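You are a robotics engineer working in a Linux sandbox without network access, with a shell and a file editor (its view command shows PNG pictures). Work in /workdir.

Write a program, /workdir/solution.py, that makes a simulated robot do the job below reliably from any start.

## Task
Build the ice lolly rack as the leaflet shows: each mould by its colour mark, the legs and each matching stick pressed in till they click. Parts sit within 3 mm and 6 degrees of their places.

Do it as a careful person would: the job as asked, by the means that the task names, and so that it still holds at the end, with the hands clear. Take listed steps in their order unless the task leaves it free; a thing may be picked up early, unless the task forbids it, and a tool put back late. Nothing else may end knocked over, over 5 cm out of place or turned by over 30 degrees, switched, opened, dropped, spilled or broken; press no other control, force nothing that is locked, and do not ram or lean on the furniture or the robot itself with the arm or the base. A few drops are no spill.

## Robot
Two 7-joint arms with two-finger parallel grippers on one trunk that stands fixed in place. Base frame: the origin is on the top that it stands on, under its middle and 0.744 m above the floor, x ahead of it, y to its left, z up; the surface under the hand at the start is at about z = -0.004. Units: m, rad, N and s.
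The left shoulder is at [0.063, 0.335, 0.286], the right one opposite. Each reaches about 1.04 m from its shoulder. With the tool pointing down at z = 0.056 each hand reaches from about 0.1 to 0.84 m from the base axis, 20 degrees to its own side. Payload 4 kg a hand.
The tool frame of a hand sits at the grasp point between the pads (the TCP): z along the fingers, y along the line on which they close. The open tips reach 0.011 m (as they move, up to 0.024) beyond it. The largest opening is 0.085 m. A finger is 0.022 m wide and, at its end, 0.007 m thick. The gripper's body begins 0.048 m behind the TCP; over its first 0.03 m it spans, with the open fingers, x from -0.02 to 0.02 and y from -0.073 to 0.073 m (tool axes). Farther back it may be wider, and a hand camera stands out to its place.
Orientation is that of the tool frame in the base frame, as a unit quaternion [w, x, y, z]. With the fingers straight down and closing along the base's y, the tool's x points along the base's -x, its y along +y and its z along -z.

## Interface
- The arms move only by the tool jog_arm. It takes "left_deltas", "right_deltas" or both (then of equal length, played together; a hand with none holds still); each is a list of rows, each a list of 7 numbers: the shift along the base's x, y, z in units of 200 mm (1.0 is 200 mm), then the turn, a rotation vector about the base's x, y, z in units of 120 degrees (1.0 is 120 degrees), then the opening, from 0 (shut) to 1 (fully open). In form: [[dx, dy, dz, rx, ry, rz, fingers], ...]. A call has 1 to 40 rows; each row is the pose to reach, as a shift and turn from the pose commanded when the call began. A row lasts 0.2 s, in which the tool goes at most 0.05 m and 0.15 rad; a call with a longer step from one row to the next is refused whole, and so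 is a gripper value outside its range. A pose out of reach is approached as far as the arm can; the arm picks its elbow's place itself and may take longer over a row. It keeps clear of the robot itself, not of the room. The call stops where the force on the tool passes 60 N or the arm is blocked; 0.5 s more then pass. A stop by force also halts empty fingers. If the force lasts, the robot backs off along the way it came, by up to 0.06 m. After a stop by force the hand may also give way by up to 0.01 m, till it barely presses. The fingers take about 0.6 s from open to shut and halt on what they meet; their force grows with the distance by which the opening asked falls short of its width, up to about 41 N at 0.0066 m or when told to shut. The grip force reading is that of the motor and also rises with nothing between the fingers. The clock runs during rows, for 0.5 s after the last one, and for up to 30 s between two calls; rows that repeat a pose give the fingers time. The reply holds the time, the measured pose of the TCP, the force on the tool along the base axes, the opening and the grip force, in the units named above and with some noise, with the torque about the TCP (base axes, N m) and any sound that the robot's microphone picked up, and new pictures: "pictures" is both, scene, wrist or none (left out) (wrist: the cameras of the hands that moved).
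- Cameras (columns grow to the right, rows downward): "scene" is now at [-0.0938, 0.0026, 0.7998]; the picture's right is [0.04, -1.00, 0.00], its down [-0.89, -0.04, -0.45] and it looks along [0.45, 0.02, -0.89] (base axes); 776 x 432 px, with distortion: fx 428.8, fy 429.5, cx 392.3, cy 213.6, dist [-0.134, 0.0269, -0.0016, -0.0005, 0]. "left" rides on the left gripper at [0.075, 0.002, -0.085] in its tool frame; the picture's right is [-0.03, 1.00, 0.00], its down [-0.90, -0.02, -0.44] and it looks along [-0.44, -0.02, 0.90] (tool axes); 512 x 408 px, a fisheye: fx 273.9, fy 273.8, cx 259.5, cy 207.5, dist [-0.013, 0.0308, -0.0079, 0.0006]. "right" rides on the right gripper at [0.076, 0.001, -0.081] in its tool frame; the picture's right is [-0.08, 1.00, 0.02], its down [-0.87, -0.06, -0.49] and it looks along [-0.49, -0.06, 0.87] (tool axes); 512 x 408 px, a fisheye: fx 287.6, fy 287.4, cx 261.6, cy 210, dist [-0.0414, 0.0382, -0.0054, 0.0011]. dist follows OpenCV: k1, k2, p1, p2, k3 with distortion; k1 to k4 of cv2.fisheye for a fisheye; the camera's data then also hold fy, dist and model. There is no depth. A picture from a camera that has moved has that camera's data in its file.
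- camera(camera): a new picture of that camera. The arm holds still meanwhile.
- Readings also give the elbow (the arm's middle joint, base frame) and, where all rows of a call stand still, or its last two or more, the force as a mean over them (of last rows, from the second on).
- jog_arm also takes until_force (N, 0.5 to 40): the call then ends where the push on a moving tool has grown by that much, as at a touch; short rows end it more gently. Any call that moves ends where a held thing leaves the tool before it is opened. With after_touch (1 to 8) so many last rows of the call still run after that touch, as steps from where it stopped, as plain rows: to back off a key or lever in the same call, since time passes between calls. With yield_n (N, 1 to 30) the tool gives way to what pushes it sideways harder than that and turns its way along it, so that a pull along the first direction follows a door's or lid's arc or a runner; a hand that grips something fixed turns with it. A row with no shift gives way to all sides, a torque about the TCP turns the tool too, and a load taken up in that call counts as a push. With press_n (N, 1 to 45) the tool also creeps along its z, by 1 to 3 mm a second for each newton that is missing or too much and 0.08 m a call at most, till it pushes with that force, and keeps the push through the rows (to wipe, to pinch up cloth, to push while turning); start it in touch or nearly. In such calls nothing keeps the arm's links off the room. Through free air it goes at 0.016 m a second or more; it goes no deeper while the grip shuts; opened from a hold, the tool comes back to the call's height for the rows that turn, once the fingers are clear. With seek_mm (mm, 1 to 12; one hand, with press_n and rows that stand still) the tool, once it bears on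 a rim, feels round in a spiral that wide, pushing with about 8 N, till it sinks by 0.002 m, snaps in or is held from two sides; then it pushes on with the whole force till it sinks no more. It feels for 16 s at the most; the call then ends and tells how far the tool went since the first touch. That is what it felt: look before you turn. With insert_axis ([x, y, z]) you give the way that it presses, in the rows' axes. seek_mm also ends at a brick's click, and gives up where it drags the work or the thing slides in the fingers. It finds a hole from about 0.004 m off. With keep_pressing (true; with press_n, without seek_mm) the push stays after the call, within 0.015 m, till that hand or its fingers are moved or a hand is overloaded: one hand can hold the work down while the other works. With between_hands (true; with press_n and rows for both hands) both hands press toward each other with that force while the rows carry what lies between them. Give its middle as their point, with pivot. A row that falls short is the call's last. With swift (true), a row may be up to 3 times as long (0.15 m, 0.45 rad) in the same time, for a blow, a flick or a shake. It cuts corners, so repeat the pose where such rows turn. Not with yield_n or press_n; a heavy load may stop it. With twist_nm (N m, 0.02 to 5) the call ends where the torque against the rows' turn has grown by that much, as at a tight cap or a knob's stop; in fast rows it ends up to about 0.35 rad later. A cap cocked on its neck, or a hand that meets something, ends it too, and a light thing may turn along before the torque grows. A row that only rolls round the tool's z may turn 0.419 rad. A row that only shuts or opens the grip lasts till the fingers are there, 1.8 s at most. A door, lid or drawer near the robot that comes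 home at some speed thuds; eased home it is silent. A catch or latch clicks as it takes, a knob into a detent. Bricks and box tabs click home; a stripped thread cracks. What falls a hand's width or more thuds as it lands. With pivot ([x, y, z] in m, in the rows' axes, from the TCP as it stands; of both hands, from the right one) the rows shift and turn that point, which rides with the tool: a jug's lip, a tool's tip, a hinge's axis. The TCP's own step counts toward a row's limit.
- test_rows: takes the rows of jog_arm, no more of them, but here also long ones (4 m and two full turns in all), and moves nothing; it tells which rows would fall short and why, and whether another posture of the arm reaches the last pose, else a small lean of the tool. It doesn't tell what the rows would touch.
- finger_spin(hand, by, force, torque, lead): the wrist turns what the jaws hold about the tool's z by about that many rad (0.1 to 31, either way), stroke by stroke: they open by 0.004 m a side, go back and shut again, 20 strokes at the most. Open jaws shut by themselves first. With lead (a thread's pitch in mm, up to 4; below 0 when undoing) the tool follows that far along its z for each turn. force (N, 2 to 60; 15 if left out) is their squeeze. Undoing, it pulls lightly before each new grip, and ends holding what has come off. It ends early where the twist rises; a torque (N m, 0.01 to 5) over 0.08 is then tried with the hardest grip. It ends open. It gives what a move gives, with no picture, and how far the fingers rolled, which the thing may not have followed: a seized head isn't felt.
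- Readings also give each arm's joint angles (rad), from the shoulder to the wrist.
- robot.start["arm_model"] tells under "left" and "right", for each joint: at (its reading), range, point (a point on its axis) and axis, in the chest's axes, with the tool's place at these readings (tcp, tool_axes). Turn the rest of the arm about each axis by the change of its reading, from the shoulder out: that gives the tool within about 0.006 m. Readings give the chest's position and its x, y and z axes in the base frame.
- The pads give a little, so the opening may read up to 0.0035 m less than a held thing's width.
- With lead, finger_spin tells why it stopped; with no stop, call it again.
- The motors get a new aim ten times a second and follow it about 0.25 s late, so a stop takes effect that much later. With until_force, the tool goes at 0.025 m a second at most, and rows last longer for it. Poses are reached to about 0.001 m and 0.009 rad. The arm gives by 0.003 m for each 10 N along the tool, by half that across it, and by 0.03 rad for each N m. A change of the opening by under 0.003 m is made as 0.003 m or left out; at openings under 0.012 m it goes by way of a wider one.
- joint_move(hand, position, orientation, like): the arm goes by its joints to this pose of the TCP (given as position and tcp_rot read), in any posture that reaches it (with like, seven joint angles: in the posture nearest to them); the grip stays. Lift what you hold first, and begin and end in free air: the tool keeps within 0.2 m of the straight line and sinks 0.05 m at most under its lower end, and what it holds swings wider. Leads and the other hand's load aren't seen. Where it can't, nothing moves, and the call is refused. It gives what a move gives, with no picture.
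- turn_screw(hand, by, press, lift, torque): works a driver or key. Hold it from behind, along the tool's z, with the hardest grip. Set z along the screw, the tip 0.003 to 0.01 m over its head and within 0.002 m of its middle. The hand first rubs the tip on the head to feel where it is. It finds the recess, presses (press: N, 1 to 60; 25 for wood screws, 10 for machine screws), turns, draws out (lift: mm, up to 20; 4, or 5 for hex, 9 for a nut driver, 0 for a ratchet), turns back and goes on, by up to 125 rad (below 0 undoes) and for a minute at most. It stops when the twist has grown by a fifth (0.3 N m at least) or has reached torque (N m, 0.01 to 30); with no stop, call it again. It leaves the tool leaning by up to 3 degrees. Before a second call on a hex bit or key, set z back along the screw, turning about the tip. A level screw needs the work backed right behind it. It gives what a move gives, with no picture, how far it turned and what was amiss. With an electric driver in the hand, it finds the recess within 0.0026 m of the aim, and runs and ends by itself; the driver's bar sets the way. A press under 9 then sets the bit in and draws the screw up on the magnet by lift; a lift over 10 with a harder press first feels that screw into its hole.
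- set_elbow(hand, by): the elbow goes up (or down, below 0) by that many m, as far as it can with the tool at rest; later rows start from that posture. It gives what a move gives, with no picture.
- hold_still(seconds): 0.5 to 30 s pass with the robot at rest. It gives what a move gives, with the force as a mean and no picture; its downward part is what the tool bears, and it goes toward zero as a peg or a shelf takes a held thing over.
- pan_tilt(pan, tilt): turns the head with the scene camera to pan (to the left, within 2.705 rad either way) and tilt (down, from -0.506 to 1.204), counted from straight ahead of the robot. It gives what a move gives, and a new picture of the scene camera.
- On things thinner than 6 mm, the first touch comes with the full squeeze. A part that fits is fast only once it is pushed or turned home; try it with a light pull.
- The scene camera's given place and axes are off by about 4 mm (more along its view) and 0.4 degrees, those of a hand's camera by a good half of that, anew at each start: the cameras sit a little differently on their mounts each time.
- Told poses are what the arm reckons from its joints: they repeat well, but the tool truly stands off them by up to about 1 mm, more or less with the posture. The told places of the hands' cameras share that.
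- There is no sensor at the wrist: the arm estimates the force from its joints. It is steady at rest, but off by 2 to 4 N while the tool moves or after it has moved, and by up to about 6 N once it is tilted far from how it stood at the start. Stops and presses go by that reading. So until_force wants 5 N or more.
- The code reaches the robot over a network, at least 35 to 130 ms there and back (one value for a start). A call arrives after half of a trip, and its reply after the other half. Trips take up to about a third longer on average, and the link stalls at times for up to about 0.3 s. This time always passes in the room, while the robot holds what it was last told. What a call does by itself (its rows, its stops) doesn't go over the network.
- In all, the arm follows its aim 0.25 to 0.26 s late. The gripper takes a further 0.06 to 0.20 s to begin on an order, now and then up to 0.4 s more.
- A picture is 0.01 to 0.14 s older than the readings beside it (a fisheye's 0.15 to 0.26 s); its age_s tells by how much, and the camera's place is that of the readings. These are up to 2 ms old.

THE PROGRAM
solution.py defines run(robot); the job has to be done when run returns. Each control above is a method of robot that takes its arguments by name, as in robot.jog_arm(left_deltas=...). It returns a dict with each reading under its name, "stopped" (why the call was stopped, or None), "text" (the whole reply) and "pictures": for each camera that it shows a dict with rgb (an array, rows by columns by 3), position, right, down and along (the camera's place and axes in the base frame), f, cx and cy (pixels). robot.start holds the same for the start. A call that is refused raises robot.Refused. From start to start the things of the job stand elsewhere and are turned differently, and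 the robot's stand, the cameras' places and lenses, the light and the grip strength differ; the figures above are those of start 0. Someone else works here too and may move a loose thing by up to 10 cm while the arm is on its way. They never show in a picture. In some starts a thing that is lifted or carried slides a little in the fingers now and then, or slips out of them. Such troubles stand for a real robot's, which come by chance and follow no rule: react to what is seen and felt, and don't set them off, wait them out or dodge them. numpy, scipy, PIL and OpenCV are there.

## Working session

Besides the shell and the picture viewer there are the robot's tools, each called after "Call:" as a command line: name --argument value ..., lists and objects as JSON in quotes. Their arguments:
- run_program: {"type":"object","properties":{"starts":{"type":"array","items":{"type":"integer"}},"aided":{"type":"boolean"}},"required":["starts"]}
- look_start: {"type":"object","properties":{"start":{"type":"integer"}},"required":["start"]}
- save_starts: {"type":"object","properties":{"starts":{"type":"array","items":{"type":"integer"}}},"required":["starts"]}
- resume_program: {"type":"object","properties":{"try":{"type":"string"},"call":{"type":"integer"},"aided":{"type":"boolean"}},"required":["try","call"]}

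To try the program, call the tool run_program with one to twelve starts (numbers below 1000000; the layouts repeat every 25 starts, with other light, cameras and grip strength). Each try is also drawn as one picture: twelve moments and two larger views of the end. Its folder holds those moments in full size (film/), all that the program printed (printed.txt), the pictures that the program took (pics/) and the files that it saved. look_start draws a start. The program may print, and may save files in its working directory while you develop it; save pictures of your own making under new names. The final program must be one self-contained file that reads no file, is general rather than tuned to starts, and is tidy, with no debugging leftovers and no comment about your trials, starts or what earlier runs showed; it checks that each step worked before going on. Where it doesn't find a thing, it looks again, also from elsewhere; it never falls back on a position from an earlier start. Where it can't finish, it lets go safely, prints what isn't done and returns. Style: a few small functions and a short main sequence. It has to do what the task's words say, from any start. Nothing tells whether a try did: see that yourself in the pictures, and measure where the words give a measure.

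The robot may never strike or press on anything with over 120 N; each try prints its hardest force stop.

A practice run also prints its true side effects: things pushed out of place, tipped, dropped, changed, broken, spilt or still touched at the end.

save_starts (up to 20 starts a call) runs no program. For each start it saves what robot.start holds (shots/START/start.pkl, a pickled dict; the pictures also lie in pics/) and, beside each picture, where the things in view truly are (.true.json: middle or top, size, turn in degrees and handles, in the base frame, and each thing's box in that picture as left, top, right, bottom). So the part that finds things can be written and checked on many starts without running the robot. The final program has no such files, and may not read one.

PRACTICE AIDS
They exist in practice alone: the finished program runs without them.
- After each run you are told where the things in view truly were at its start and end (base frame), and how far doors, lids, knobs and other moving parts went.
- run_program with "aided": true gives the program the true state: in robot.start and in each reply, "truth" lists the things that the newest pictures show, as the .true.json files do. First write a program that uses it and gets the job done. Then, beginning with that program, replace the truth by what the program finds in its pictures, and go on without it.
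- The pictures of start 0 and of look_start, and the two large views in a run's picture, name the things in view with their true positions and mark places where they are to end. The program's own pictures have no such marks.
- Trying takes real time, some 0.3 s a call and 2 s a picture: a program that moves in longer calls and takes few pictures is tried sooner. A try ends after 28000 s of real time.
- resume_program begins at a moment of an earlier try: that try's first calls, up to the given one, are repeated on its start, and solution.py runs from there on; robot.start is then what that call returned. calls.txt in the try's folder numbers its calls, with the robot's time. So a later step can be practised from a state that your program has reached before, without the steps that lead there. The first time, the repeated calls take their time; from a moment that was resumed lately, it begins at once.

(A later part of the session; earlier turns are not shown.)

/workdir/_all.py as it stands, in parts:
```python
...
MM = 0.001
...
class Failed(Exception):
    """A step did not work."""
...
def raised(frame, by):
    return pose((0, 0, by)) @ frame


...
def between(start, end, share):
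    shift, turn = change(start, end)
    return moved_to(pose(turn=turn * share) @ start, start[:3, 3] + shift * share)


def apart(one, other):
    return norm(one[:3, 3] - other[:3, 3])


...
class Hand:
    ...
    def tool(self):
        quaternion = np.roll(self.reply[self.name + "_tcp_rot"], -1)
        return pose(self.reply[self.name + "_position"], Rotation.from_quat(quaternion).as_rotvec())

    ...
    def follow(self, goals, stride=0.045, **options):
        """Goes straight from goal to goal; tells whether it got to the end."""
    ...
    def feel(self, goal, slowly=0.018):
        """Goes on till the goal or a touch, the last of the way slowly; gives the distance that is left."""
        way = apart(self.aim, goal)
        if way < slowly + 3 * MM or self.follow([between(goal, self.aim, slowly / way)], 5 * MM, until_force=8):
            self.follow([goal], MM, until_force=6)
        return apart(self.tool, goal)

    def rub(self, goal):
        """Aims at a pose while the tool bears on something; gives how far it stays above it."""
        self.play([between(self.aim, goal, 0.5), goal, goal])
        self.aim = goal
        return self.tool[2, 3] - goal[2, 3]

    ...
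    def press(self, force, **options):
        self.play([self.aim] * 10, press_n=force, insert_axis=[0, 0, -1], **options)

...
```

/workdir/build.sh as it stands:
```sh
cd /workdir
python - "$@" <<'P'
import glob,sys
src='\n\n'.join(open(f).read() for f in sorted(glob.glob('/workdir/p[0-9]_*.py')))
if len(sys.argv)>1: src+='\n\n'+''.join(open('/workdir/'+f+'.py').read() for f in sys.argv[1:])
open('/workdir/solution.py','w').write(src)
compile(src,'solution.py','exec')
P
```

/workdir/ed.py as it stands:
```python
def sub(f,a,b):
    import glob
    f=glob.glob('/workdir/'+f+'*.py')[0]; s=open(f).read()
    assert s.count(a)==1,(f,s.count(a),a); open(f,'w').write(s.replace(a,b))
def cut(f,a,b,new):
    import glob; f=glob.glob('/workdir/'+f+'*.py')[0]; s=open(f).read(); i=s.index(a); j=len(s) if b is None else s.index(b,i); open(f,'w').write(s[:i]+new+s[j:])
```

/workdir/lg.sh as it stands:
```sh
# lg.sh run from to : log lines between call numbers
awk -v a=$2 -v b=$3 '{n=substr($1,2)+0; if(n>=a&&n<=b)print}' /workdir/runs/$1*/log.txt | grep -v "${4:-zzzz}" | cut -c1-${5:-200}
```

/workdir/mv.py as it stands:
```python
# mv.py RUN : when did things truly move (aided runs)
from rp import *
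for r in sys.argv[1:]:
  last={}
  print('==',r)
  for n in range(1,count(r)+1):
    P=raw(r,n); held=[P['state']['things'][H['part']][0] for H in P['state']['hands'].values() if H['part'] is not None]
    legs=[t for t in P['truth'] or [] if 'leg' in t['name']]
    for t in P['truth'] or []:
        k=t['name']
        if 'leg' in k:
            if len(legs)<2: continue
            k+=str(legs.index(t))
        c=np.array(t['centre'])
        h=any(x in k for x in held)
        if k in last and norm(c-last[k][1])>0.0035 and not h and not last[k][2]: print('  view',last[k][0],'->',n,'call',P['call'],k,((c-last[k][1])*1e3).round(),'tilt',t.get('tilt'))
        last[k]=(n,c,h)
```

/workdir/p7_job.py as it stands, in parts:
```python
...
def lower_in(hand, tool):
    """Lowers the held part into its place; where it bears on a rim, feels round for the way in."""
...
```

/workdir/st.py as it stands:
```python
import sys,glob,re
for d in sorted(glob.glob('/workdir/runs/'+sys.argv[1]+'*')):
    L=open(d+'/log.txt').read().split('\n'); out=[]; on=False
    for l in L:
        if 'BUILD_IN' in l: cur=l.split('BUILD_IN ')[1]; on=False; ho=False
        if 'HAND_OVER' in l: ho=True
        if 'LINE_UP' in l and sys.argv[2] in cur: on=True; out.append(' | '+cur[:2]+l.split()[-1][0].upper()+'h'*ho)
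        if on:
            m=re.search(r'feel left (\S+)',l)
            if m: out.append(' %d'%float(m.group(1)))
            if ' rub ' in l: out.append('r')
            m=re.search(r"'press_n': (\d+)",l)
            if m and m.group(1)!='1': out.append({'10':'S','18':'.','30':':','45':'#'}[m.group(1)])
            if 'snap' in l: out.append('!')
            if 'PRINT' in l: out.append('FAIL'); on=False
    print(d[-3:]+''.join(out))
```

```bash
cd /workdir && grep "press_n': \(30\|45\)" runs/027_start220/log.txt | awk '{print $1,$3,$5,$9,$13,$17}' | tr '\n' ';' ; echo; echo; for s in 211 224; do grep "press_n': \(30\|45\)" runs/027_start$s/log.txt | awk '{print $5,$9,$13,$17}' | tr '\n' ';'; echo; done; echo; sh lg.sh 027_start220 941 973 "view\|grip" 175;  echo; sh lg.sh 027_start203 622 660 "view\|grip" 175
```

```text
[589 right 30} 0.1533] 13.9] None;[590 right 45} 0.1471] 43.0] snap;[692 right 30} 0.1505] 27.6] None;[693 right 45} 0.1464] 44.8] snap;[748 right 30} 0.149] 29.4] None;[749 right 45} 0.1454] 44.3] snap;[832 left 30} 0.1636] 20.9] None;[833 left 45} 0.1469] 45.3] snap;[861 left 30} 0.1475] 30.5] snap;[914 right 30} 0.1558] 10.2] None;[915 right 45} 0.1501] 44.8] snap;[947 right 30} 0.1525] 15.4] None;[948 right 45} 0.1486] 46.8] None;

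30} 0.1426] 28.5] snap;30} 0.1434] 26.0] snap;30} 0.1432] 29.1] snap;30} 0.1495] 18.3] None;45} 0.1415] 44.5] snap;30} 0.1481] 25.9] None;45} 0.1429] 46.6] snap;30} 0.1452] 15.2] None;45} 0.1403] 44.6] snap;30} 0.1438] 27.5] snap;30} 0.1427] 30.5] snap;
30} 0.1599] 23.2] None;45} 0.1558] 44.9] snap;30} 0.1555] 30.5] snap;30} 0.1596] 18.0] None;45} 0.1573] 44.4] snap;30} 0.156] 28.7] snap;30} 0.1561] 30.5] snap;30} 0.1642] 14.6] None;45} 0.1561] 44.3] snap;30} 0.158] 30.7] snap;

[942 1913]   fit line_up green stick sup 0.83 seen 48 moved [0.  0.2 1. ] [-0.1 -0.8 -0. ] err [-0.1  0.2 -2.1] dyaw -0.6 truetilt 1 age 0
[942 1913]   fit line_up green mould sup 0.83 seen 48 moved [-1.   0.4  0. ] [ 0.   0.  -0.5] err [0.3 1.3 0.6] dyaw -0.1 truetilt 0 age 0
[944 1917]    right {'until_force': 8} pos [0.2006, -0.3221, 0.1899] F [2.7, -1.6, 1.0] open 0.0101 heard None None
[945 1920]    right {'until_force': 6} pos [0.2007, -0.3227, 0.1822] F [1.7, -1.6, 0.0] open 0.0101 heard None TOUCH
[945 1920]   feel left 37.7
[946 1922]    right {'press_n': 18} pos [0.2014, -0.3225, 0.1747] F [0.3, -2.9, 17.9] open 0.0101 heard None None
[947 1925]    right {'press_n': 30} pos [0.2014, -0.3224, 0.1525] F [0.1, -1.7, 15.4] open 0.0101 heard None None
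[948 1927]    right {'press_n': 45} pos [0.2007, -0.322, 0.1486] F [-3.6, 0.7, 46.8] open 0.0101 heard None None
[949 1930]    right {'press_n': 1} pos [0.2007, -0.322, 0.1488] F [2.6, -0.4, 0.3] open 0.0101 heard None None
[951 1932] PRINT the green stick did not go home; trying again
[952 1934] BUILD_IN green stick
[954 1938]    joint_move right [0.332, -0.222, 0.236, 2.073, 0.024, 1.381, 0.482] -> [0.054, -0.208, 0.023, 2.068, -0.017, 1.381, 0.562] [-0.3  0.   0. ] None
[962 1949]   fit inspect green stick sup 0.56 seen 69 moved [-0.6  0.4  0.2] [-0.5 -0.2 -3.3] err [-4.3  1.2 -3.2] dyaw -3.4 truetilt 8 age 0
[966 1956]    right {'until_force': 8} pos [0.1984, -0.3218, 0.1676] F [1.0, -1.7, 0.7] open 0.0194 heard None None
[967 1961]    right {'until_force': 6} pos [0.1988, -0.3218, 0.1499] F [1.7, -1.3, 0.9] open 0.0194 heard None None
[967 1961]   feel left 0.5
[968 1962]   grasped green stick 0.0101 expected 0.01
[969 1970]    right {'press_n': 10, 'seek_mm': 5} pos [0.195, -0.3216, 0.1493] F [1.5, -1.5, 2.1] open 0.0101 heard snap it sank and bears again, or is held from two sides
[970 1973]    right {'press_n': 1} pos [0.195, -0.3216, 0.1493] F [1.5, -1.8, 0.7] open 0.0101 heard None None
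[973 1977] END

[623 1257]   fit line_up purple stick sup 0.71 seen 35 moved [-0.2 -0.1  0.5] [ 0.  -0.4 -0. ] 
[623 1257]   fit line_up purple mould sup 0.83 seen 48 moved [-0.3  0.9  0. ] [-0.  -0.  -0.2] err [0.2 0.5 2.6] dyaw 0.1 truetilt 0 age 0
[625 1261]    left {'until_force': 8} pos [0.4114, 0.1114, 0.1922] F [0.8, -0.5, 1.1] open 0.0103 heard None None
[626 1266]    left {'until_force': 6} pos [0.4117, 0.1112, 0.1692] F [-0.4, -0.4, 0.0] open 0.0103 heard None None
[627 1268]    left {'until_force': 6} pos [0.4111, 0.111, 0.1674] F [-0.4, -1.1, 0.1] open 0.0103 heard None TOUCH
[627 1268]   feel left 21.1
[628 1286]    left {'press_n': 10, 'seek_mm': 5} pos [0.4166, 0.1098, 0.153] F [-0.1, 0.7, 1.1] open 0.0103 heard None it sank and bears again, or is held from two sides
[629 1288]    left {'press_n': 18} pos [0.417, 0.1089, 0.1529] F [-4.4, 2.1, 17.3] open 0.0103 heard None None
[630 1291]    left {'press_n': 30} pos [0.4173, 0.108, 0.1528] F [-7.1, 3.4, 29.4] open 0.0103 heard None None
[631 1293]    left {'press_n': 45} pos [0.4174, 0.1077, 0.1525] F [-9.5, 5.7, 45.2] open 0.0103 heard None None
[632 1296]    left {'press_n': 1} pos [0.4172, 0.11, 0.1539] F [-0.7, 0.4, 0.9] open 0.0103 heard None None
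[634 1299] PRINT the purple stick did not go home; trying again
[635 1300] BUILD_IN purple stick
[638 1307]    joint_move left [0.044, 0.346, -0.716, 1.553, 0.236, 1.33, 0.691] -> [0.539, 0.267, -0.017, 1.567, 0.002, 1.309, 0.927] [ 0.1 -0.3  0.4] None
[645 1318]   fit inspect purple stick sup 0.51 seen 67 moved [ 3.2 -0.1  0.2] [-0.2 -0.1 -0.5] 
[648 1323]    left {'until_force': 8} pos [0.4137, 0.1115, 0.1695] F [0.4, -1.2, 2.1] open 0.0205 heard None None
[649 1328]    left {'until_force': 6} pos [0.4142, 0.1114, 0.1516] F [1.1, 0.3, 0.9] open 0.0205 heard None None
[649 1328]   feel left 0.4
[650 1329]   grasped purple stick 0.0103 expected 0.0104
[652 1332] LINE_UP left
[654 1334]   fit line_up purple stick sup 0.73 seen 35 moved [-0.3 -0.2  4.4] [ 0.  -0.2 -0. ] 
[654 1334]   fit line_up purple mould sup 0.83 seen 48 moved [1.3 0.4 0. ] [ 0.  -0.   0.5] err [0.5 0.9 2.6] dyaw -1.3 truetilt 0 age 0
[656 1338]    left {'until_force': 8} pos [0.4125, 0.1114, 0.1887] F [1.0, -0.6, 0.9] open 0.0103 heard None None
[657 1344]    left {'until_force': 6} pos [0.413, 0.1117, 0.1664] F [0.3, -0.5, 0.6] open 0.0103 heard None None
[658 1348]    left {'until_force': 6} pos [0.4132, 0.1117, 0.1514] F [0.7, -1.6, 0.4] open 0.0103 heard None TOUCH
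[658 1348]   feel left 8.3
[659 1360]    left {'press_n': 10, 'seek_mm': 5} pos [0.4091, 0.1065, 0.1506] F [0.5, 0.5, 0.5] open 0.0103 heard snap it sank and bears again, or is held from two sides
[660 1362]    left {'press_n': 1} pos [0.4091, 0.1066, 0.1505] F [0.2, 0.3, 2.2] open 0.0103 heard None None
```

```bash
cd /workdir && sh lg.sh 027_start205 736 748 "view\|joint_move\|REFUSED" 190; echo; sh lg.sh 027_start219 711 722 "view\|joint_move\|REFUSED" 190; echo; sh lg.sh 027_start220 505 516 "view\|joint_move\|REFUSED" 190; python mv.py $(ls runs | grep ^027) | cut -c1-100
```

```text
[742 1478]   fit inspect pink stick sup 0.75 seen 134 moved [-0.1  0.1 -0.1] [-0.7  0.7  0.6] 
[742 1478]   grip pink stick left (317.2,76.0,17.6 yaw -30.5 tilt 180.0) w 23.6 cost 2.41 crowd 0.14 out [-26.  15.] 0 carry at [  1. -10.  29.] 1.1s
[745 1490]    left {'until_force': 8} pos [0.3176, 0.0756, 0.0365] F [0.8, -0.2, 3.8] open 0.0344 heard None None
[746 1491]    left {'until_force': 6} pos [0.3173, 0.0759, 0.0365] F [0.2, 0.0, 0.9] open 0.0339 heard None TOUCH
[746 1491]   feel left 18.9
[746 1491] PRINT something is in the way to the pink stick; trying again
[747 1493] BUILD_IN pink stick
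[747 1493]   grip pink stick left (330.9,67.9,19.1 yaw -30.5 tilt 167.4) w 60.2 cost 2.45 crowd 0.00 out [-26.  15.] 0 carry at [  1. -15.   8.] 1.1s

[718 1422]   fit inspect yellow stick sup 0.70 seen 137 moved [-0.8  1.2 -0.6] [ 1.4  1.4 -1.2] err [0.3 1.  0.3] dyaw -0.5 truetilt 106 age 0
[718 1422]   grip yellow stick left (568.3,556.3,31.7 yaw 4.0 tilt 167.4) w 15.0 cost 1.92 crowd 0.92 out [ 35. -20.] -0 pass at [ -0.  -9. -24.] 0.8s
[721 1432]    left {'until_force': 8} pos [0.5696, 0.5571, 0.0842] F [-1.2, 1.3, -0.4] open 0.0248 heard None TOUCH
[721 1432]   feel left 52.6
[721 1432] PRINT something is in the way to the yellow stick; trying again
[722 1434] BUILD_IN yellow stick
[722 1434]   grip yellow stick left (592.9,558.0,16.2 yaw 4.0 tilt 180.0) w 59.8 cost 2.32 crowd 0.00 out [ 35. -20.] -0 carry at [ -0. -14.   9.] 0.9s

[507 1006]   fit take_over teal stick sup 0.36 seen 71 moved [  8.3 -10.4  -0. ] [-0.   0.  -0.5] err [ 2.4 -1.9 -1. ] dyaw -3.6 truetilt 23 age 0
[507 1006]   grip teal stick right (441.3,-205.3,425.0 yaw 35.4 tilt 165.8) w 10.0 cost 0.10 crowd 0.00 out [0. 0.] 0 seat at [ 0.  0. 11.] 0.0s
[510 1011]    right {'until_force': 8} pos [0.4418, -0.2055, 0.4506] F [1.1, -1.6, 2.9] open 0.0202 heard None TOUCH
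[510 1011]   feel left 25.6
[515 1023] PRINT something is in the way to the teal stick; trying again
[515 1023] BUILD_IN teal stick
[515 1023] LAY_DOWN left
== 027_start202
== 027_start203
  view 86 -> 87 call 666 purple mould [-2. -3.  0.] tilt 0
  view 98 -> 99 call 805 yellow stick [-316.   81.    0.] tilt 106
== 027_start204
  view 25 -> 26 call 189 pink mould [-172.  495.   -5.] tilt 0
  view 30 -> 31 call 229 orange stick [-137.  430.    0.] tilt 106
== 027_start205
  view 30 -> 31 call 215 orange stick [ 54. -20.   2.] tilt 107
  view 71 -> 105 call 821 blue stick [  -2. -443.   97.] tilt 2
== 027_start209
  view 30 -> 31 call 240 orange stick [-60. 405.  -2.] tilt 106
  view 24 -> 41 call 305 pink stick [ 197. -256.   -5.] tilt 106
  view 71 -> 97 call 790 purple stick [ -63. -371.   46.] tilt 2
== 027_start210
== 027_start211
  view 68 -> 84 call 661 purple stick [-115. -338.   41.] tilt 1
== 027_start212
== 027_start213
  view 22 -> 23 call 151 green mould [ 158. -166.    0.] tilt 0
  view 69 -> 70 call 505 teal stick [ 77. 174.   4.] tilt 106
  view 67 -> 91 call 728 purple stick [ -98. -394.   43.] tilt 0
== 027_start219
  view 19 -> 20 call 112 pink mould [  91. -220.    0.] tilt 0
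  view 91 -> 92 call 751 yellow stick [-366.  126.    0.] tilt 106
  view 73 -> 97 call 791 purple stick [-187. -299.   96.] tilt 1
== 027_start220
== 027_start224
  view 25 -> 26 call 190 orange stick [ 62. 417.   0.] tilt 106
```

```bash
cd /workdir && grep -h "fit take_over" runs/027_*/log.txt | sed 's/.*sup //; s/seen [0-9]* moved//; s/\] \[[^]]*\]/]/; s/age.*//' | cut -c1-75 | paste - - | column -t -s$'\t'
```

```text
bash: column: command not found
```

```bash
cd /workdir && grep -h "fit take_over" runs/027_*/log.txt | sed 's/.*sup //; s/seen [0-9]* moved//; s/\] \[[^]]*\]/]/; s/age.*//; s/  */ /g' | cut -c1-75 | paste - - ; grep -B2 "fit take_over teal stick sup 0.36" runs/027_start220/log.txt | cut -c1-100;  grep "grip teal stick\|grasped teal stick" runs/027_start220/log.txt | cut -c1-170 | head -12
```

```text
0.71 [-1.5 2.3 0.1] 	0.65 [-0. 1.9 -0. ] 
0.69 [-0.6 3. 0.1] err [-0. 1.3 1. ] dyaw 1.8 truetilt 15 	0.72 [0.1 2. 0.2] err [ 45. -770.6 366.2] dyaw -27.4 truetilt 106 
0.56 [ 4. -3.5 0.4] 	0.67 [ 2.5 -1. 0.5] err [1.3 0.4 0.6] dyaw 1.7 truetilt 15 
0.61 [-1. 3.4 0.2] err [-0.6 1.7 0.2] dyaw -1.8 truetilt 15 	0.79 [-0.2 3.3 -0.1] err [ 52. -494.5 367.7] dyaw -26.7 truetilt 106 
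0.79 [ 4.4 -8.6 0.3] err [-121.9 -383.2 368. ] dyaw -40.6 truetilt 106 	0.63 [-0.4 2.9 0.3] 
0.66 [-0.8 4.6 -0.2] err [1.5 2.4 0.9] dyaw -4.0 truetilt 14 	0.75 [-0.8 1.2 0.2] err [-0.1 0.7 -0.4] dyaw -0.1 truetilt 14 
0.80 [0.2 0.4 0.9] err [ -31.7 -239.5 363.9] dyaw -25.0 truetilt 106 	0.70 [-1.3 2.5 0.7] err [ 0.4 0.6 -0.5] dyaw -1.3 truetilt 14 
0.79 [-0.5 2. 0.5] err [0.6 0.9 0.3] dyaw -0.4 truetilt 14 	0.62 [0.9 1.6 0. ] 
0.74 [0.4 1.1 0.1] err [0.3 0.6 0.8] dyaw 0.2 truetilt 15 	0.56 [0.3 0.9 0. ] err [0.7 1.3 0.9] dyaw -2.2 truetilt 15 
0.69 [0. 4.8 0.7] 	0.65 [0.9 1.2 0.1] err [ 0.7 2.5 -0. ] dyaw 1.0 truetilt 14 
0.67 [-0.8 2.1 0.3] err [-0.3 2.6 -1.7] dyaw -1.1 truetilt 15 	0.57 [-0.1 1.6 0.4] err [ 183.1 -195.3 355.8] dyaw -0.4 truetilt 106 
0.55 [-0.6 1.6 0.2] err [-0.9 4.3 -1.9] dyaw -6.1 truetilt 14 	0.68 [0.6 2.5 0.2] err [-136.4 -660. 367.7] dyaw 38.0 truetilt 106 
0.63 [0.4 2.7 0.2] err [ 73. -512.8 361.9] dyaw -22.3 truetilt 106 	0.85 [2.5 0.7 0.4] err [0.9 1.3 0.4] dyaw 1.1 truetilt 14 
0.36 [ 8.3 -10.4 -0. ] err [ 2.4 -1.9 -1. ] dyaw -3.6 truetilt 23 	0.71 [0.2 1.4 0.4] err [-0. 2.4 -0.3] dyaw 0.9 truetilt 14 
0.70 [0.2 1.9 0.4] 	0.73 [0.1 0.6 0.5] 
0.74 [0.9 0.5 0.8] 	0.65 [ 1.5 -0.7 0.5] err [ 0.6 2. -0.9] dyaw 2.8 truetilt 14 
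0.72 [ 0.4 2.4 -0. ] 	0.70 [0.5 1.1 0.2] 
0.54 [-0.1 3.3 0. ] err [1.1 1.1 0.9] dyaw -2.3 truetilt 15 	
[504 1002]   grip teal stick right (433.0,-195.0,425.0 yaw 35.9 tilt 165.8) w 10.0 cost 0.10 crowd 0
[507 1006]   view 70 right (433.2,-194.8,494.8 yaw 35.8 tilt 165.6)
[507 1006]   fit take_over teal stick sup 0.36 seen 71 moved [  8.3 -10.4  -0. ] [-0.   0.  -0.5] er
[477 938]   grip teal stick left (473.8,8.6,23.8 yaw 178.4 tilt 180.0) w 13.5 cost 2.03 crowd 0.01 out [ 9. -5.] 34 pass at [ -0.  -9. -37.] 2.0s
[487 957]   grip teal stick left (475.0,7.5,24.3 yaw 177.0 tilt 180.0) w 13.5 cost 2.09 crowd 0.00 out [10. -5.] 34 pass at [ -0.  -9. -37.] 2.1s
[492 976]   grasped teal stick 0.0133 expected 0.0135
[504 1002]   grip teal stick right (433.0,-195.0,425.0 yaw 35.9 tilt 165.8) w 10.0 cost 0.10 crowd 0.00 out [0. 0.] 0 seat at [ 0. -0. 11.] 0.0s
[507 1006]   grip teal stick right (441.3,-205.3,425.0 yaw 35.4 tilt 165.8) w 10.0 cost 0.10 crowd 0.00 out [0. 0.] 0 seat at [ 0.  0. 11.] 0.0s
[539 1066]   grip teal stick left (500.8,273.0,41.3 yaw -8.7 tilt 180.0) w 13.5 cost 0.17 crowd 0.01 out [0. 0.] 0 pass at [  0.  -9. -40.] 0.2s
[548 1079]   grip teal stick left (500.6,273.5,43.6 yaw -8.9 tilt 180.0) w 13.5 cost 0.09 crowd 0.01 out [0. 0.] 0 pass at [  0.  -9. -40.] 0.2s
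[553 1095]   grasped teal stick 0.0133 expected 0.0135
[565 1123]   grip teal stick right (432.8,-194.4,424.3 yaw 35.9 tilt 165.9) w 10.0 cost 0.10 crowd 0.00 out [0. 0.] 0 seat at [-0. -0. 11.] 0.0s
[568 1127]   grip teal stick right (433.3,-192.9,424.8 yaw 35.9 tilt 166.2) w 10.0 cost 0.10 crowd 0.00 out [0. 0.] 0 seat at [ 0. -0. 11.] 0.0s
[573 1138]   grasped teal stick 0.0101 expected 0.01
```

```bash
cd /workdir && python - <<'E'
from ed import sub, cut
cut('p4_','    def feel(self','    def rub(self','''    def feel(self, goal, slowly=0.018):
        """Goes on, the last of the way slowly, till the goal or a touch that is felt twice; gives the way that is left."""
        for _ in range(2):
            way = apart(self.aim, goal)
            near = way < slowly + 3 * MM or self.follow([between(goal, self.aim, slowly / way)], 5 * MM, until_force=8)
            if near and self.follow([goal], max(MM, slowly / 35), until_force=6):
                break
        return apart(self.tool, goal)

''')
cut('p7_','def lower_in','def press_home','''def lower_in(hand, tool):
    """Lowers the held part into its place; where it bears on a rim, feels round for the way in."""
    part = hand.part
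    short = hand.feel(raised(tool, -0.012), 0.054 if part.clicks else 0.026) - 0.012
    if short < -0.01 and not hand.clicked:
        raise Failed(f"nothing bears the {part.name}")
    on_rim = not (hand.clicked or 0.018 < short < 0.05) if part.clicks else short > 6 * MM
    if on_rim:
        hand.press(10, seek_mm=5)
    if hand.tool[2, 3] - tool[2, 3] > max(part.entry - 0.015, 6 * MM):
        raise Failed(f"the {part.name} does not go in")


''')
E
sh build.sh debug
```

```text
(no output)
```

Call:
run_program --starts '[300,301,306,322,308,314,315,316,317,318,321,323]' --aided true

```text
start 300: the program ran to its end; ended at 892 s after 403 calls; force stops 0; side effects: none; picture: runs/028_start300/film.png
truly, at the start (base frame, m): rack plate middle [0.238, -0.272, 0.025], turned -77.0 degrees; red mould middle [0.574, -0.317, 0.05], turned -77.0 degrees; orange mould middle [0.43, -0.391, 0.055], turned -86.0 degrees; yellow mould middle [0.533, -0.517, 0.05], turned -34.0 degrees; green mould middle [0.423, -0.328, 0.055], turned 97.0 degrees; teal mould middle [0.463, -0.529, 0.05], turned -60.0 degrees; blue mould middle [0.587, -0.429, 0.05], turned -173.0 degrees; purple mould middle [0.415, -0.264, 0.055], turned 97.0 degrees; pink mould middle [0.498, -0.254, 0.055], turned 85.0 degrees; rack leg middle [0.25, 0.257, 0.054], turned 26.0 degrees; rack leg middle [0.244, 0.188, 0.054], turned 96.0 degrees; red stick middle [0.365, 0.201, 0.066], turned -66.0 degrees; orange stick middle [0.467, 0.065, 0.011], turned -29.0 degrees; yellow stick middle [0.458, 0.343, 0.022], turned -168.0 degrees; green stick middle [0.448, 0.211, 0.066], turned -78.0 degrees; teal stick middle [0.358, 0.264, 0.066], turned 97.0 degrees
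truly, at the end (base frame, m):

start 301: the program ran to its end; ended at 1779 s after 911 calls; force stops 0; side effects: none; picture: runs/028_start301/film.png
truly, at the start (base frame, m): rack plate middle [0.174, -0.115, 0.021], turned -103.0 degrees; red mould middle [0.384, -0.215, 0.05], turned -97.0 degrees; orange mould middle [0.456, -0.103, 0.05], turned -90.0 degrees; yellow mould middle [0.444, -0.347, 0.045], turned -114.0 degrees; green mould middle [0.456, -0.159, 0.05], turned 103.0 degrees; teal mould middle [0.354, -0.345, 0.045], turned -129.0 degrees; blue mould middle [0.383, -0.103, 0.05], turned 89.0 degrees; purple mould middle [0.456, -0.215, 0.05], turned -90.0 degrees; pink mould middle [0.383, -0.159, 0.05], turned 90.0 degrees; rack leg middle [0.256, 0.489, 0.049], turned 88.0 degrees; rack leg middle [0.257, 0.416, 0.049], turned -176.0 degrees; red stick middle [0.432, 0.339, 0.059], turned 92.0 degrees; orange stick middle [0.363, 0.399, 0.059], turned -88.0 degrees; yellow stick middle [0.403, 0.584, 0.016], turned -175.0 degrees; green stick middle [0.366, 0.455, 0.059], turned 106.0 degrees; teal stick middle [0.435, 0.395, 0.059], turned -90.0 degrees
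truly, at the end (base frame, m): rack plate middle [0.355, 0.112, 0.099], turned -58.0 degrees; red mould middle [0.287, 0.155, 0.062], turned -58.0 degrees; orange mould middle [0.314, 0.114, 0.062], turned -58.0 degrees; yellow mould middle [0.34, 0.072, 0.062], turned -58.0 degrees; green mould middle [0.365, 0.032, 0.062], turned 122.0 degrees; teal mould middle [0.345, 0.191, 0.062], turned -58.0 degrees; blue mould middle [0.37, 0.15, 0.062], turned 122.0 degrees; purple mould middle [0.397, 0.109, 0.062], turned -58.0 degrees; pink mould middle [0.422, 0.067, 0.062], turned 123.0 degrees; rack leg middle [0.298, 0.202, 0.05], turned 122.0 degrees; rack leg middle [0.412, 0.022, 0.05], turned 122.0 degrees; red stick middle [0.288, 0.155, 0.099], turned 122.0 degrees; orange stick middle [0.314, 0.114, 0.099], turned -57.0 degrees; yellow stick middle [0.34, 0.073, 0.1], turned 122.0 degrees; green stick middle [0.365, 0.032, 0.099], turned 121.0 degrees; teal stick middle [0.345, 0.192, 0.1], turned -58.0 degrees

start 306: the program ran to its end; ended at 2032 s after 981 calls; force stops 0; side effects: none; picture: runs/028_start306/film.png
truly, at the start (base frame, m): rack plate middle [0.203, -0.152, 0.022], turned 5.0 degrees; red mould middle [0.472, -0.206, 0.051], turned 95.0 degrees; orange mould middle [0.395, -0.276, 0.051], turned 95.0 degrees; yellow mould middle [0.39, -0.213, 0.051], turned 89.0 degrees; green mould middle [0.385, -0.149, 0.051], turned 95.0 degrees; teal mould middle [0.4, -0.34, 0.051], turned -97.0 degrees; blue mould middle [0.477, -0.27, 0.051], turned -77.0 degrees; purple mould middle [0.482, -0.333, 0.051], turned -85.0 degrees; pink mould middle [0.476, -0.059, 0.046], turned 59.0 degrees; rack leg middle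 [0.235, 0.444, 0.051], turned 88.0 degrees; rack leg middle [0.24, 0.367, 0.051], turned -8.0 degrees; red stick middle [0.351, 0.366, 0.062], turned -92.0 degrees; orange stick middle [0.408, 0.201, 0.009], turned -119.0 degrees; yellow stick middle [0.43, 0.732, 0.013], turned 86.0 degrees; green stick middle [0.329, 0.54, 0.063], turned 48.0 degrees; teal stick middle [0.434, 0.364, 0.062], turned -107.0 degrees
truly, at the end (base frame, m): rack plate middle [0.338, 0.066, 0.107], turned -177.0 degrees; red mould middle [0.42, 0.11, 0.065], turned -177.0 degrees; orange mould middle [0.364, 0.107, 0.065], turned -177.0 degrees; yellow mould middle [0.309, 0.102, 0.065], turned -177.0 degrees; green mould middle [0.254, 0.102, 0.065], turned -177.0 degrees; teal mould middle [0.423, 0.033, 0.065], turned 3.0 degrees; blue mould middle [0.368, 0.031, 0.065], turned 3.0 degrees; purple mould middle [0.313, 0.028, 0.065], turned 3.0 degrees; pink mould middle [0.258, 0.025, 0.065], turned -177.0 degrees; rack leg middle [0.459, 0.073, 0.052], turned 3.0 degrees; rack leg middle [0.217, 0.06, 0.052], turned -177.0 degrees; red stick middle [0.42, 0.109, 0.108], turned -177.0 degrees; orange stick middle [0.364, 0.108, 0.108], turned -177.0 degrees; yellow stick middle [0.309, 0.102, 0.109], turned -177.0 degrees; green stick middle [0.254, 0.101, 0.108], turned 3.0 degrees; teal stick middle [0.423, 0.033, 0.108], turned -177.0 degrees

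start 322: the program ran to its end; ended at 1905 s after 937 calls; force stops 0; side effects: none; picture: runs/028_start322/film.png
truly, at the start (base frame, m): rack plate middle [0.139, -0.161, 0.028], turned -10.0 degrees; red mould middle [0.499, -0.158, 0.049], turned -173.0 degrees; orange mould middle [0.345, -0.107, 0.054], turned 100.0 degrees; yellow mould middle [0.504, -0.315, 0.049], turned -2.0 degrees; green mould middle [0.347, -0.17, 0.054], turned 102.0 degrees; teal mould middle [0.349, -0.233, 0.054], turned -97.0 degrees; blue mould middle [0.431, -0.231, 0.054], turned 92.0 degrees; purple mould middle [0.35, -0.296, 0.054], turned 92.0 degrees; pink mould middle [0.436, -0.033, 0.049], turned -82.0 degrees; rack leg middle [0.204, 0.467, 0.054], turned -166.0 degrees; rack leg middle [0.219, 0.377, 0.054], turned 92.0 degrees; red stick middle [0.419, 0.393, 0.065], turned -102.0 degrees; orange stick middle [0.334, 0.454, 0.065], turned -79.0 degrees; yellow stick middle [0.369, 0.601, 0.016], turned 169.0 degrees; green stick middle [0.336, 0.391, 0.065], turned -88.0 degrees; teal stick middle [0.421, 0.33, 0.065], turned -79.0 degrees
truly, at the end (base frame, m): rack plate middle [0.292, 0.117, 0.11], turned -88.0 degrees; red mould middle [0.253, 0.198, 0.068], turned 92.0 degrees; orange mould middle [0.254, 0.144, 0.068], turned 92.0 degrees; yellow mould middle [0.256, 0.089, 0.068], turned -88.0 degrees; green mould middle [0.258, 0.034, 0.068], turned 92.0 degrees; teal mould middle [0.329, 0.201, 0.068], turned -88.0 degrees; blue mould middle [0.331, 0.146, 0.068], turned 92.0 degrees; purple mould middle [0.332, 0.091, 0.068], turned 92.0 degrees; pink mould middle [0.334, 0.036, 0.068], turned -87.0 degrees; rack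 leg middle [0.288, 0.237, 0.055], turned 92.0 degrees; rack leg middle [0.295, -0.004, 0.055], turned 92.0 degrees; red stick middle [0.253, 0.198, 0.111], turned -88.0 degrees; orange stick middle [0.255, 0.144, 0.111], turned -88.0 degrees; yellow stick middle [0.256, 0.089, 0.111], turned 91.0 degrees; green stick middle [0.258, 0.034, 0.111], turned -88.0 degrees; teal stick middle [0.329, 0.201, 0.111], turned -89.0 degrees

start 308: the program ran to its end; ended at 717 s after 343 calls; force stops 0; side effects: none; picture: runs/028_start308/film.png
truly, at the start (base frame, m): rack plate middle [0.185, -0.135, 0.027], turned 6.0 degrees; red mould middle [0.48, -0.158, 0.054], turned -91.0 degrees; orange mould middle [0.398, -0.159, 0.054], turned -97.0 degrees; yellow mould middle [0.482, -0.283, 0.054], turned 91.0 degrees; green mould middle [0.397, -0.097, 0.054], turned -89.0 degrees; teal mould middle [0.401, -0.285, 0.054], turned 91.0 degrees; blue mould middle [0.547, -0.177, 0.049], turned -87.0 degrees; purple mould middle [0.399, -0.222, 0.054], turned 86.0 degrees; pink mould middle [0.483, 0.021, 0.049], turned 123.0 degrees; rack leg middle [0.261, 0.468, 0.054], turned -2.0 degrees; rack leg middle [0.263, 0.364, 0.054], turned -130.0 degrees; red stick middle [0.372, 0.449, 0.065], turned 111.0 degrees; orange stick middle [0.426, 0.284, 0.065], turned 111.0 degrees; yellow stick middle [0.415, 0.596, 0.016], turned 158.0 degrees; green stick middle [0.375, 0.386, 0.065], turned -70.0 degrees; teal stick middle [0.512, 0.402, 0.016], turned -3.0 degrees
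truly, at the end (base frame, m): rack plate middle [0.186, -0.136, 0.027], turned 7.0 degrees; red mould middle [0.48, -0.158, 0.054], turned -91.0 degrees; orange mould middle [0.398, -0.159, 0.054], turned -97.0 degrees; yellow mould middle [0.482, -0.283, 0.054], turned 91.0 degrees; green mould middle [0.397, -0.097, 0.054], turned -89.0 degrees; teal mould middle [0.401, -0.285, 0.054], turned 91.0 degrees; blue mould middle [0.547, -0.177, 0.049], turned -87.0 degrees; purple mould middle [0.399, -0.222, 0.054], turned 86.0 degrees; pink mould middle [0.483, 0.021, 0.049], turned 123.0 degrees; rack leg middle [0.33, 0.218, 0.063], turned -88.0 degrees; rack leg middle [0.349, -0.021, 0.055], turned -89.0 degrees; orange stick middle [0.426, 0.284, 0.065], turned 111.0 degrees; yellow stick middle [0.415, 0.596, 0.016], turned 158.0 degrees; blue stick middle [0.369, 0.511, 0.065], turned -89.0 degrees; purple stick middle [0.453, 0.453, 0.065], turned 102.0 degrees; pink stick middle [0.332, 0.306, 0.019], turned 0.0 degrees

start 314: the program ran to its end; ended at 1915 s after 958 calls; force stops 0; side effects: none; picture: runs/028_start314/film.png
truly, at the start (base frame, m): rack plate middle [0.199, -0.077, 0.024], turned 93.0 degrees; red mould middle [0.428, -0.252, 0.052], turned 82.0 degrees; orange mould middle [0.31, -0.127, 0.052], turned -172.0 degrees; yellow mould middle [0.357, -0.18, 0.052], turned -98.0 degrees; green mould middle [0.437, -0.191, 0.052], turned 82.0 degrees; teal mould middle [0.419, -0.313, 0.052], turned -100.0 degrees; blue mould middle [0.349, -0.241, 0.052], turned -98.0 degrees; purple mould middle [0.34, -0.302, 0.052], turned 72.0 degrees; pink mould middle [0.453, -0.03, 0.047], turned -63.0 degrees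; rack leg middle [0.332, 0.487, 0.052], turned 157.0 degrees; rack leg middle [0.318, 0.395, 0.052], turned 146.0 degrees; red stick middle [0.436, 0.461, 0.063], turned -94.0 degrees; orange stick middle [0.502, 0.101, 0.015], turned 87.0 degrees; yellow stick middle [0.558, 0.589, 0.018], turned 31.0 degrees; green stick middle [0.43, 0.4, 0.063], turned -89.0 degrees; teal stick middle [0.546, 0.382, 0.021], turned -10.0 degrees
truly, at the end (base frame, m): rack plate middle [0.321, 0.095, 0.106], turned -86.0 degrees; red mould middle [0.277, 0.174, 0.066], turned 95.0 degrees; orange mould middle [0.283, 0.119, 0.066], turned 94.0 degrees; yellow mould middle [0.287, 0.066, 0.066], turned -86.0 degrees; green mould middle [0.29, 0.013, 0.066], turned 95.0 degrees; teal mould middle [0.352, 0.178, 0.066], turned -86.0 degrees; blue mould middle [0.356, 0.125, 0.066], turned -85.0 degrees; purple mould middle [0.36, 0.072, 0.066], turned 94.0 degrees; pink mould middle [0.363, 0.019, 0.066], turned -85.0 degrees; rack leg middle [0.311, 0.212, 0.053], turned 95.0 degrees; rack leg middle [0.329, -0.022, 0.053], turned 94.0 degrees; red stick middle [0.278, 0.174, 0.107], turned -85.0 degrees; orange stick middle [0.283, 0.119, 0.107], turned 94.0 degrees; yellow stick middle [0.287, 0.066, 0.107], turned 94.0 degrees; green stick middle [0.291, 0.013, 0.107], turned -85.0 degrees; teal stick middle [0.352, 0.178, 0.107], turned 94.0 degrees

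start 315: the program ran to its end; ended at 96 s after 56 calls; force stops 2, the hardest at 67 N; side effects: none; picture: runs/028_start315/film.png
truly, at the start (base frame, m): rack plate middle [0.227, -0.137, 0.024], turned -155.0 degrees; red mould middle [0.556, -0.222, 0.046], turned 67.0 degrees; orange mould middle [0.421, -0.289, 0.051], turned 94.0 degrees; yellow mould middle [0.552, -0.357, 0.046], turned 168.0 degrees; green mould middle [0.413, -0.176, 0.051], turned -73.0 degrees; teal mould middle [0.494, -0.284, 0.051], turned -87.0 degrees; blue mould middle [0.349, -0.357, 0.051], turned 10.0 degrees; purple mould middle [0.417, -0.232, 0.051], turned 98.0 degrees; pink mould middle [0.487, -0.105, 0.046], turned 156.0 degrees; rack leg middle [0.255, 0.365, 0.05], turned 179.0 degrees; rack leg middle [0.271, 0.303, 0.05], turned 94.0 degrees; red stick middle [0.444, 0.381, 0.06], turned 94.0 degrees; orange stick middle [0.455, 0.176, 0.017], turned -141.0 degrees; yellow stick middle [0.495, 0.443, 0.017], turned -1.0 degrees; green stick middle [0.375, 0.32, 0.06], turned -105.0 degrees; teal stick middle [0.448, 0.324, 0.06], turned -74.0 degrees
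truly, at the end (base frame, m): rack plate middle [0.227, -0.137, 0.024], turned -155.0 degrees; red mould middle [0.556, -0.222, 0.046], turned 67.0 degrees; orange mould middle [0.421, -0.289, 0.051], turned 94.0 degrees; yellow mould middle [0.552, -0.357, 0.046], turned 168.0 degrees; green mould middle [0.413, -0.176, 0.051], turned -73.0 degrees; teal mould middle [0.494, -0.284, 0.051], turned -87.0 degrees; blue mould middle [0.349, -0.357, 0.051], turned 10.0 degrees; purple mould middle [0.417, -0.232, 0.051], turned 98.0 degrees; pink mould middle [0.487, -0.105, 0.046], turned 156.0 degrees; rack leg middle [0.255, 0.365, 0.05], turned 179.0 degrees; rack leg middle [0.271, 0.303, 0.05], turned 94.0 degrees; red stick middle [0.444, 0.381, 0.06], turned 94.0 degrees; orange stick middle [0.455, 0.176, 0.017], turned -141.0 degrees; yellow stick middle [0.495, 0.443, 0.017], turned -1.0 degrees; green stick middle [0.375, 0.32, 0.06], turned -105.0 degrees; teal stick middle [0.448, 0.324, 0.06], turned -74.0 degrees

start 316: the program ran to its end; ended at 2165 s after 1038 calls; force stops 0; side effects: none; picture: runs/028_start316/film.png
truly, at the start (base frame, m): rack plate middle [0.157, -0.078, 0.015], turned -87.0 degrees; red mould middle [0.435, -0.135, 0.045], turned -85.0 degrees; orange mould middle [0.365, -0.078, 0.045], turned -92.0 degrees; yellow mould middle [0.393, -0.331, 0.04], turned -21.0 degrees; green mould middle [0.437, -0.08, 0.045], turned 83.0 degrees; teal mould middle [0.36, -0.244, 0.045], turned -79.0 degrees; blue mould middle [0.486, -0.208, 0.04], turned -170.0 degrees; purple mould middle [0.363, -0.133, 0.045], turned 81.0 degrees; pink mould middle [0.361, -0.188, 0.045], turned 88.0 degrees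; rack leg middle [0.32, 0.488, 0.044], turned -43.0 degrees; rack leg middle [0.29, 0.389, 0.044], turned 132.0 degrees; red stick middle [0.415, 0.466, 0.054], turned -102.0 degrees; orange stick middle [0.483, 0.289, 0.011], turned -141.0 degrees; yellow stick middle [0.49, 0.589, 0.012], turned 168.0 degrees; green stick middle [0.411, 0.41, 0.054], turned 71.0 degrees; teal stick middle [0.483, 0.406, 0.054], turned -92.0 degrees
truly, at the end (base frame, m): rack plate middle [0.353, 0.128, 0.093], turned -79.0 degrees; red mould middle [0.307, 0.192, 0.057], turned -79.0 degrees; orange mould middle [0.316, 0.145, 0.057], turned -79.0 degrees; yellow mould middle [0.325, 0.098, 0.057], turned -78.0 degrees; green mould middle [0.335, 0.051, 0.057], turned 101.0 degrees; teal mould middle [0.372, 0.205, 0.057], turned -79.0 degrees; blue mould middle [0.382, 0.159, 0.057], turned 102.0 degrees; purple mould middle [0.39, 0.11, 0.057], turned 101.0 degrees; pink mould middle [0.4, 0.065, 0.057], turned 100.0 degrees; rack leg middle [0.332, 0.231, 0.045], turned -79.0 degrees; rack leg middle [0.373, 0.024, 0.045], turned 101.0 degrees; red stick middle [0.307, 0.192, 0.094], turned -78.0 degrees; orange stick middle [0.317, 0.145, 0.094], turned 102.0 degrees; yellow stick middle [0.325, 0.098, 0.094], turned 102.0 degrees; green stick middle [0.335, 0.051, 0.094], turned 102.0 degrees; teal stick middle [0.373, 0.205, 0.094], turned -78.0 degrees

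start 317: the program ran to its end; ended at 1910 s after 963 calls; force stops 0; side effects: none; picture: runs/028_start317/film.png
truly, at the start (base frame, m): rack plate middle [0.181, -0.089, 0.024], turned 94.0 degrees; red mould middle [0.469, -0.225, 0.055], turned 87.0 degrees; orange mould middle [0.387, -0.282, 0.055], turned 74.0 degrees; yellow mould middle [0.521, -0.401, 0.05], turned -162.0 degrees; green mould middle [0.466, -0.286, 0.055], turned -93.0 degrees; teal mould middle [0.383, -0.409, 0.05], turned -74.0 degrees; blue mould middle [0.393, -0.16, 0.055], turned -93.0 degrees; purple mould middle [0.39, -0.221, 0.055], turned 87.0 degrees; pink mould middle [0.472, -0.164, 0.055], turned 85.0 degrees; rack leg middle [0.307, 0.406, 0.054], turned 85.0 degrees; rack leg middle [0.295, 0.339, 0.054], turned 84.0 degrees; red stick middle [0.409, 0.337, 0.065], turned 100.0 degrees; orange stick middle [0.49, 0.179, 0.03], turned 61.0 degrees; yellow stick middle [0.494, 0.388, 0.065], turned 78.0 degrees; green stick middle [0.488, 0.328, 0.065], turned -99.0 degrees; teal stick middle [0.416, 0.397, 0.065], turned 84.0 degrees
truly, at the end (base frame, m): rack plate middle [0.346, 0.057, 0.108], turned -93.0 degrees; red mould middle [0.314, 0.138, 0.068], turned 86.0 degrees; orange mould middle [0.312, 0.086, 0.068], turned 87.0 degrees; yellow mould middle [0.309, 0.033, 0.068], turned -93.0 degrees; green mould middle [0.306, -0.02, 0.068], turned -93.0 degrees; teal mould middle [0.388, 0.135, 0.068], turned -93.0 degrees; blue mould middle [0.384, 0.082, 0.068], turned -93.0 degrees; purple mould middle [0.383, 0.029, 0.068], turned 87.0 degrees; pink mould middle [0.378, -0.024, 0.068], turned 87.0 degrees; rack leg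 middle [0.352, 0.173, 0.056], turned 87.0 degrees; rack leg middle [0.34, -0.059, 0.056], turned 87.0 degrees; red stick middle [0.315, 0.138, 0.109], turned 87.0 degrees; orange stick middle [0.312, 0.087, 0.109], turned -93.0 degrees; yellow stick middle [0.309, 0.033, 0.109], turned 87.0 degrees; green stick middle [0.307, -0.02, 0.109], turned -93.0 degrees; teal stick middle [0.388, 0.135, 0.109], turned 87.0 degrees

start 318: the program ran to its end; ended at 1705 s after 874 calls; force stops 0; side effects: none; picture: runs/028_start318/film.png
truly, at the start (base frame, m): rack plate middle [0.207, -0.169, 0.021], turned 177.0 degrees; red mould middle [0.385, -0.146, 0.048], turned -74.0 degrees; orange mould middle [0.432, -0.31, 0.048], turned 106.0 degrees; yellow mould middle [0.497, -0.405, 0.044], turned 2.0 degrees; green mould middle [0.416, -0.255, 0.048], turned 106.0 degrees; teal mould middle [0.471, -0.181, 0.048], turned 95.0 degrees; blue mould middle [0.487, -0.235, 0.048], turned 106.0 degrees; purple mould middle [0.4, -0.201, 0.048], turned 106.0 degrees; pink mould middle [0.456, -0.126, 0.048], turned 94.0 degrees; rack leg middle [0.223, 0.385, 0.048], turned 23.0 degrees; rack leg middle [0.228, 0.294, 0.048], turned -34.0 degrees; red stick middle [0.34, 0.321, 0.058], turned 115.0 degrees; orange stick middle [0.421, 0.203, 0.014], turned -137.0 degrees; yellow stick middle [0.471, 0.506, 0.014], turned 48.0 degrees; green stick middle [0.333, 0.378, 0.058], turned -79.0 degrees; teal stick middle [0.413, 0.329, 0.058], turned 104.0 degrees
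truly, at the end (base frame, m): rack plate middle [0.337, 0.03, 0.098], turned -69.0 degrees; red mould middle [0.279, 0.088, 0.061], turned -69.0 degrees; orange mould middle [0.297, 0.042, 0.061], turned 111.0 degrees; yellow mould middle [0.314, -0.004, 0.061], turned 111.0 degrees; green mould middle [0.332, -0.05, 0.061], turned 111.0 degrees; teal mould middle [0.343, 0.112, 0.061], turned 111.0 degrees; blue mould middle [0.36, 0.066, 0.061], turned 111.0 degrees; purple mould middle [0.378, 0.02, 0.061], turned 111.0 degrees; pink mould middle [0.396, -0.026, 0.061], turned 111.0 degrees; rack leg middle [0.298, 0.131, 0.049], turned 111.0 degrees; rack leg middle [0.376, -0.071, 0.049], turned -69.0 degrees; red stick middle [0.28, 0.088, 0.099], turned 111.0 degrees; orange stick middle [0.297, 0.042, 0.099], turned 111.0 degrees; yellow stick middle [0.314, -0.004, 0.099], turned 111.0 degrees; green stick middle [0.332, -0.05, 0.099], turned -70.0 degrees; teal stick middle [0.344, 0.112, 0.099], turned 111.0 degrees

start 321: the program ran to its end; ended at 1661 s after 828 calls; force stops 0; side effects: none; picture: runs/028_start321/film.png
truly, at the start (base frame, m): rack plate middle [0.25, -0.487, 0.023], turned 2.0 degrees; red mould middle [0.441, -0.465, 0.048], turned 100.0 degrees; orange mould middle [0.451, -0.524, 0.048], turned 100.0 degrees; yellow mould middle [0.538, -0.57, 0.048], turned 100.0 degrees; green mould middle [0.431, -0.406, 0.048], turned -67.0 degrees; teal mould middle [0.461, -0.583, 0.048], turned 100.0 degrees; blue mould middle [0.528, -0.511, 0.048], turned 112.0 degrees; purple mould middle [0.518, -0.451, 0.048], turned 100.0 degrees; pink mould middle [0.509, -0.274, 0.043], turned 133.0 degrees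; rack leg middle [0.261, 0.144, 0.048], turned 152.0 degrees; rack leg middle [0.282, 0.062, 0.048], turned 101.0 degrees; red stick middle [0.386, 0.097, 0.058], turned -97.0 degrees; orange stick middle [0.47, 0.046, 0.058], turned 96.0 degrees; yellow stick middle [0.463, 0.106, 0.058], turned -101.0 degrees; green stick middle [0.38, 0.157, 0.058], turned -75.0 degrees; teal stick middle [0.451, 0.225, 0.058], turned -65.0 degrees
truly, at the end (base frame, m): rack plate middle [0.39, -0.185, 0.101], turned -93.0 degrees; red mould middle [0.359, -0.104, 0.062], turned 87.0 degrees; orange mould middle [0.356, -0.157, 0.062], turned 88.0 degrees; yellow mould middle [0.352, -0.21, 0.062], turned 87.0 degrees; green mould middle [0.35, -0.261, 0.062], turned -93.0 degrees; teal mould middle [0.431, -0.109, 0.062], turned 88.0 degrees; blue mould middle [0.428, -0.16, 0.062], turned 88.0 degrees; purple mould middle [0.426, -0.212, 0.062], turned 87.0 degrees; pink mould middle [0.422, -0.265, 0.062], turned 88.0 degrees; rack leg middle [0.395, -0.07, 0.049], turned -93.0 degrees; rack leg middle [0.384, -0.298, 0.049], turned 87.0 degrees; red stick middle [0.359, -0.104, 0.102], turned -93.0 degrees; orange stick middle [0.357, -0.157, 0.102], turned 87.0 degrees; yellow stick middle [0.352, -0.21, 0.103], turned -93.0 degrees; green stick middle [0.35, -0.262, 0.102], turned -92.0 degrees; teal stick middle [0.431, -0.109, 0.102], turned -92.0 degrees

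start 323: the program ran to its end; ended at 1985 s after 1029 calls; force stops 0; side effects: none; picture: runs/028_start323/film.png
truly, at the start (base frame, m): rack plate middle [0.235, -0.467, 0.022], turned -100.0 degrees; red mould middle [0.375, -0.419, 0.049], turned 99.0 degrees; orange mould middle [0.453, -0.359, 0.049], turned -91.0 degrees; yellow mould middle [0.519, -0.447, 0.044], turned 109.0 degrees; green mould middle [0.375, -0.359, 0.049], turned -90.0 degrees; teal mould middle [0.375, -0.479, 0.049], turned 90.0 degrees; blue mould middle [0.453, -0.419, 0.049], turned 90.0 degrees; purple mould middle [0.375, -0.299, 0.049], turned -90.0 degrees; pink mould middle [0.464, -0.212, 0.044], turned 120.0 degrees; rack leg middle [0.232, 0.261, 0.048], turned -29.0 degrees; rack leg middle [0.25, 0.184, 0.048], turned 174.0 degrees; red stick middle [0.358, 0.209, 0.059], turned 92.0 degrees; orange stick middle [0.438, 0.153, 0.059], turned 93.0 degrees; yellow stick middle [0.431, 0.332, 0.059], turned 111.0 degrees; green stick middle [0.433, 0.272, 0.059], turned 106.0 degrees; teal stick middle [0.436, 0.212, 0.059], turned 83.0 degrees
truly, at the end (base frame, m): rack plate middle [0.319, -0.067, 0.101], turned -88.0 degrees; red mould middle [0.281, 0.01, 0.062], turned 92.0 degrees; orange mould middle [0.283, -0.042, 0.062], turned -88.0 degrees; yellow mould middle [0.284, -0.094, 0.062], turned 91.0 degrees; green mould middle [0.287, -0.147, 0.062], turned -88.0 degrees; teal mould middle [0.351, 0.013, 0.062], turned 92.0 degrees; blue mould middle [0.354, -0.039, 0.062], turned 93.0 degrees; purple mould middle [0.357, -0.091, 0.062], turned -88.0 degrees; pink mould middle [0.358, -0.143, 0.062], turned 92.0 degrees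; rack leg middle [0.314, 0.046, 0.049], turned -88.0 degrees; rack leg middle [0.323, -0.183, 0.049], turned -88.0 degrees; red stick middle [0.281, 0.01, 0.102], turned 92.0 degrees; orange stick middle [0.283, -0.042, 0.102], turned 91.0 degrees; yellow stick middle [0.44, 0.294, 0.059], turned 90.0 degrees; green stick middle [0.441, 0.234, 0.059], turned 95.0 degrees; teal stick middle [0.352, 0.013, 0.102], turned 92.0 degrees
```

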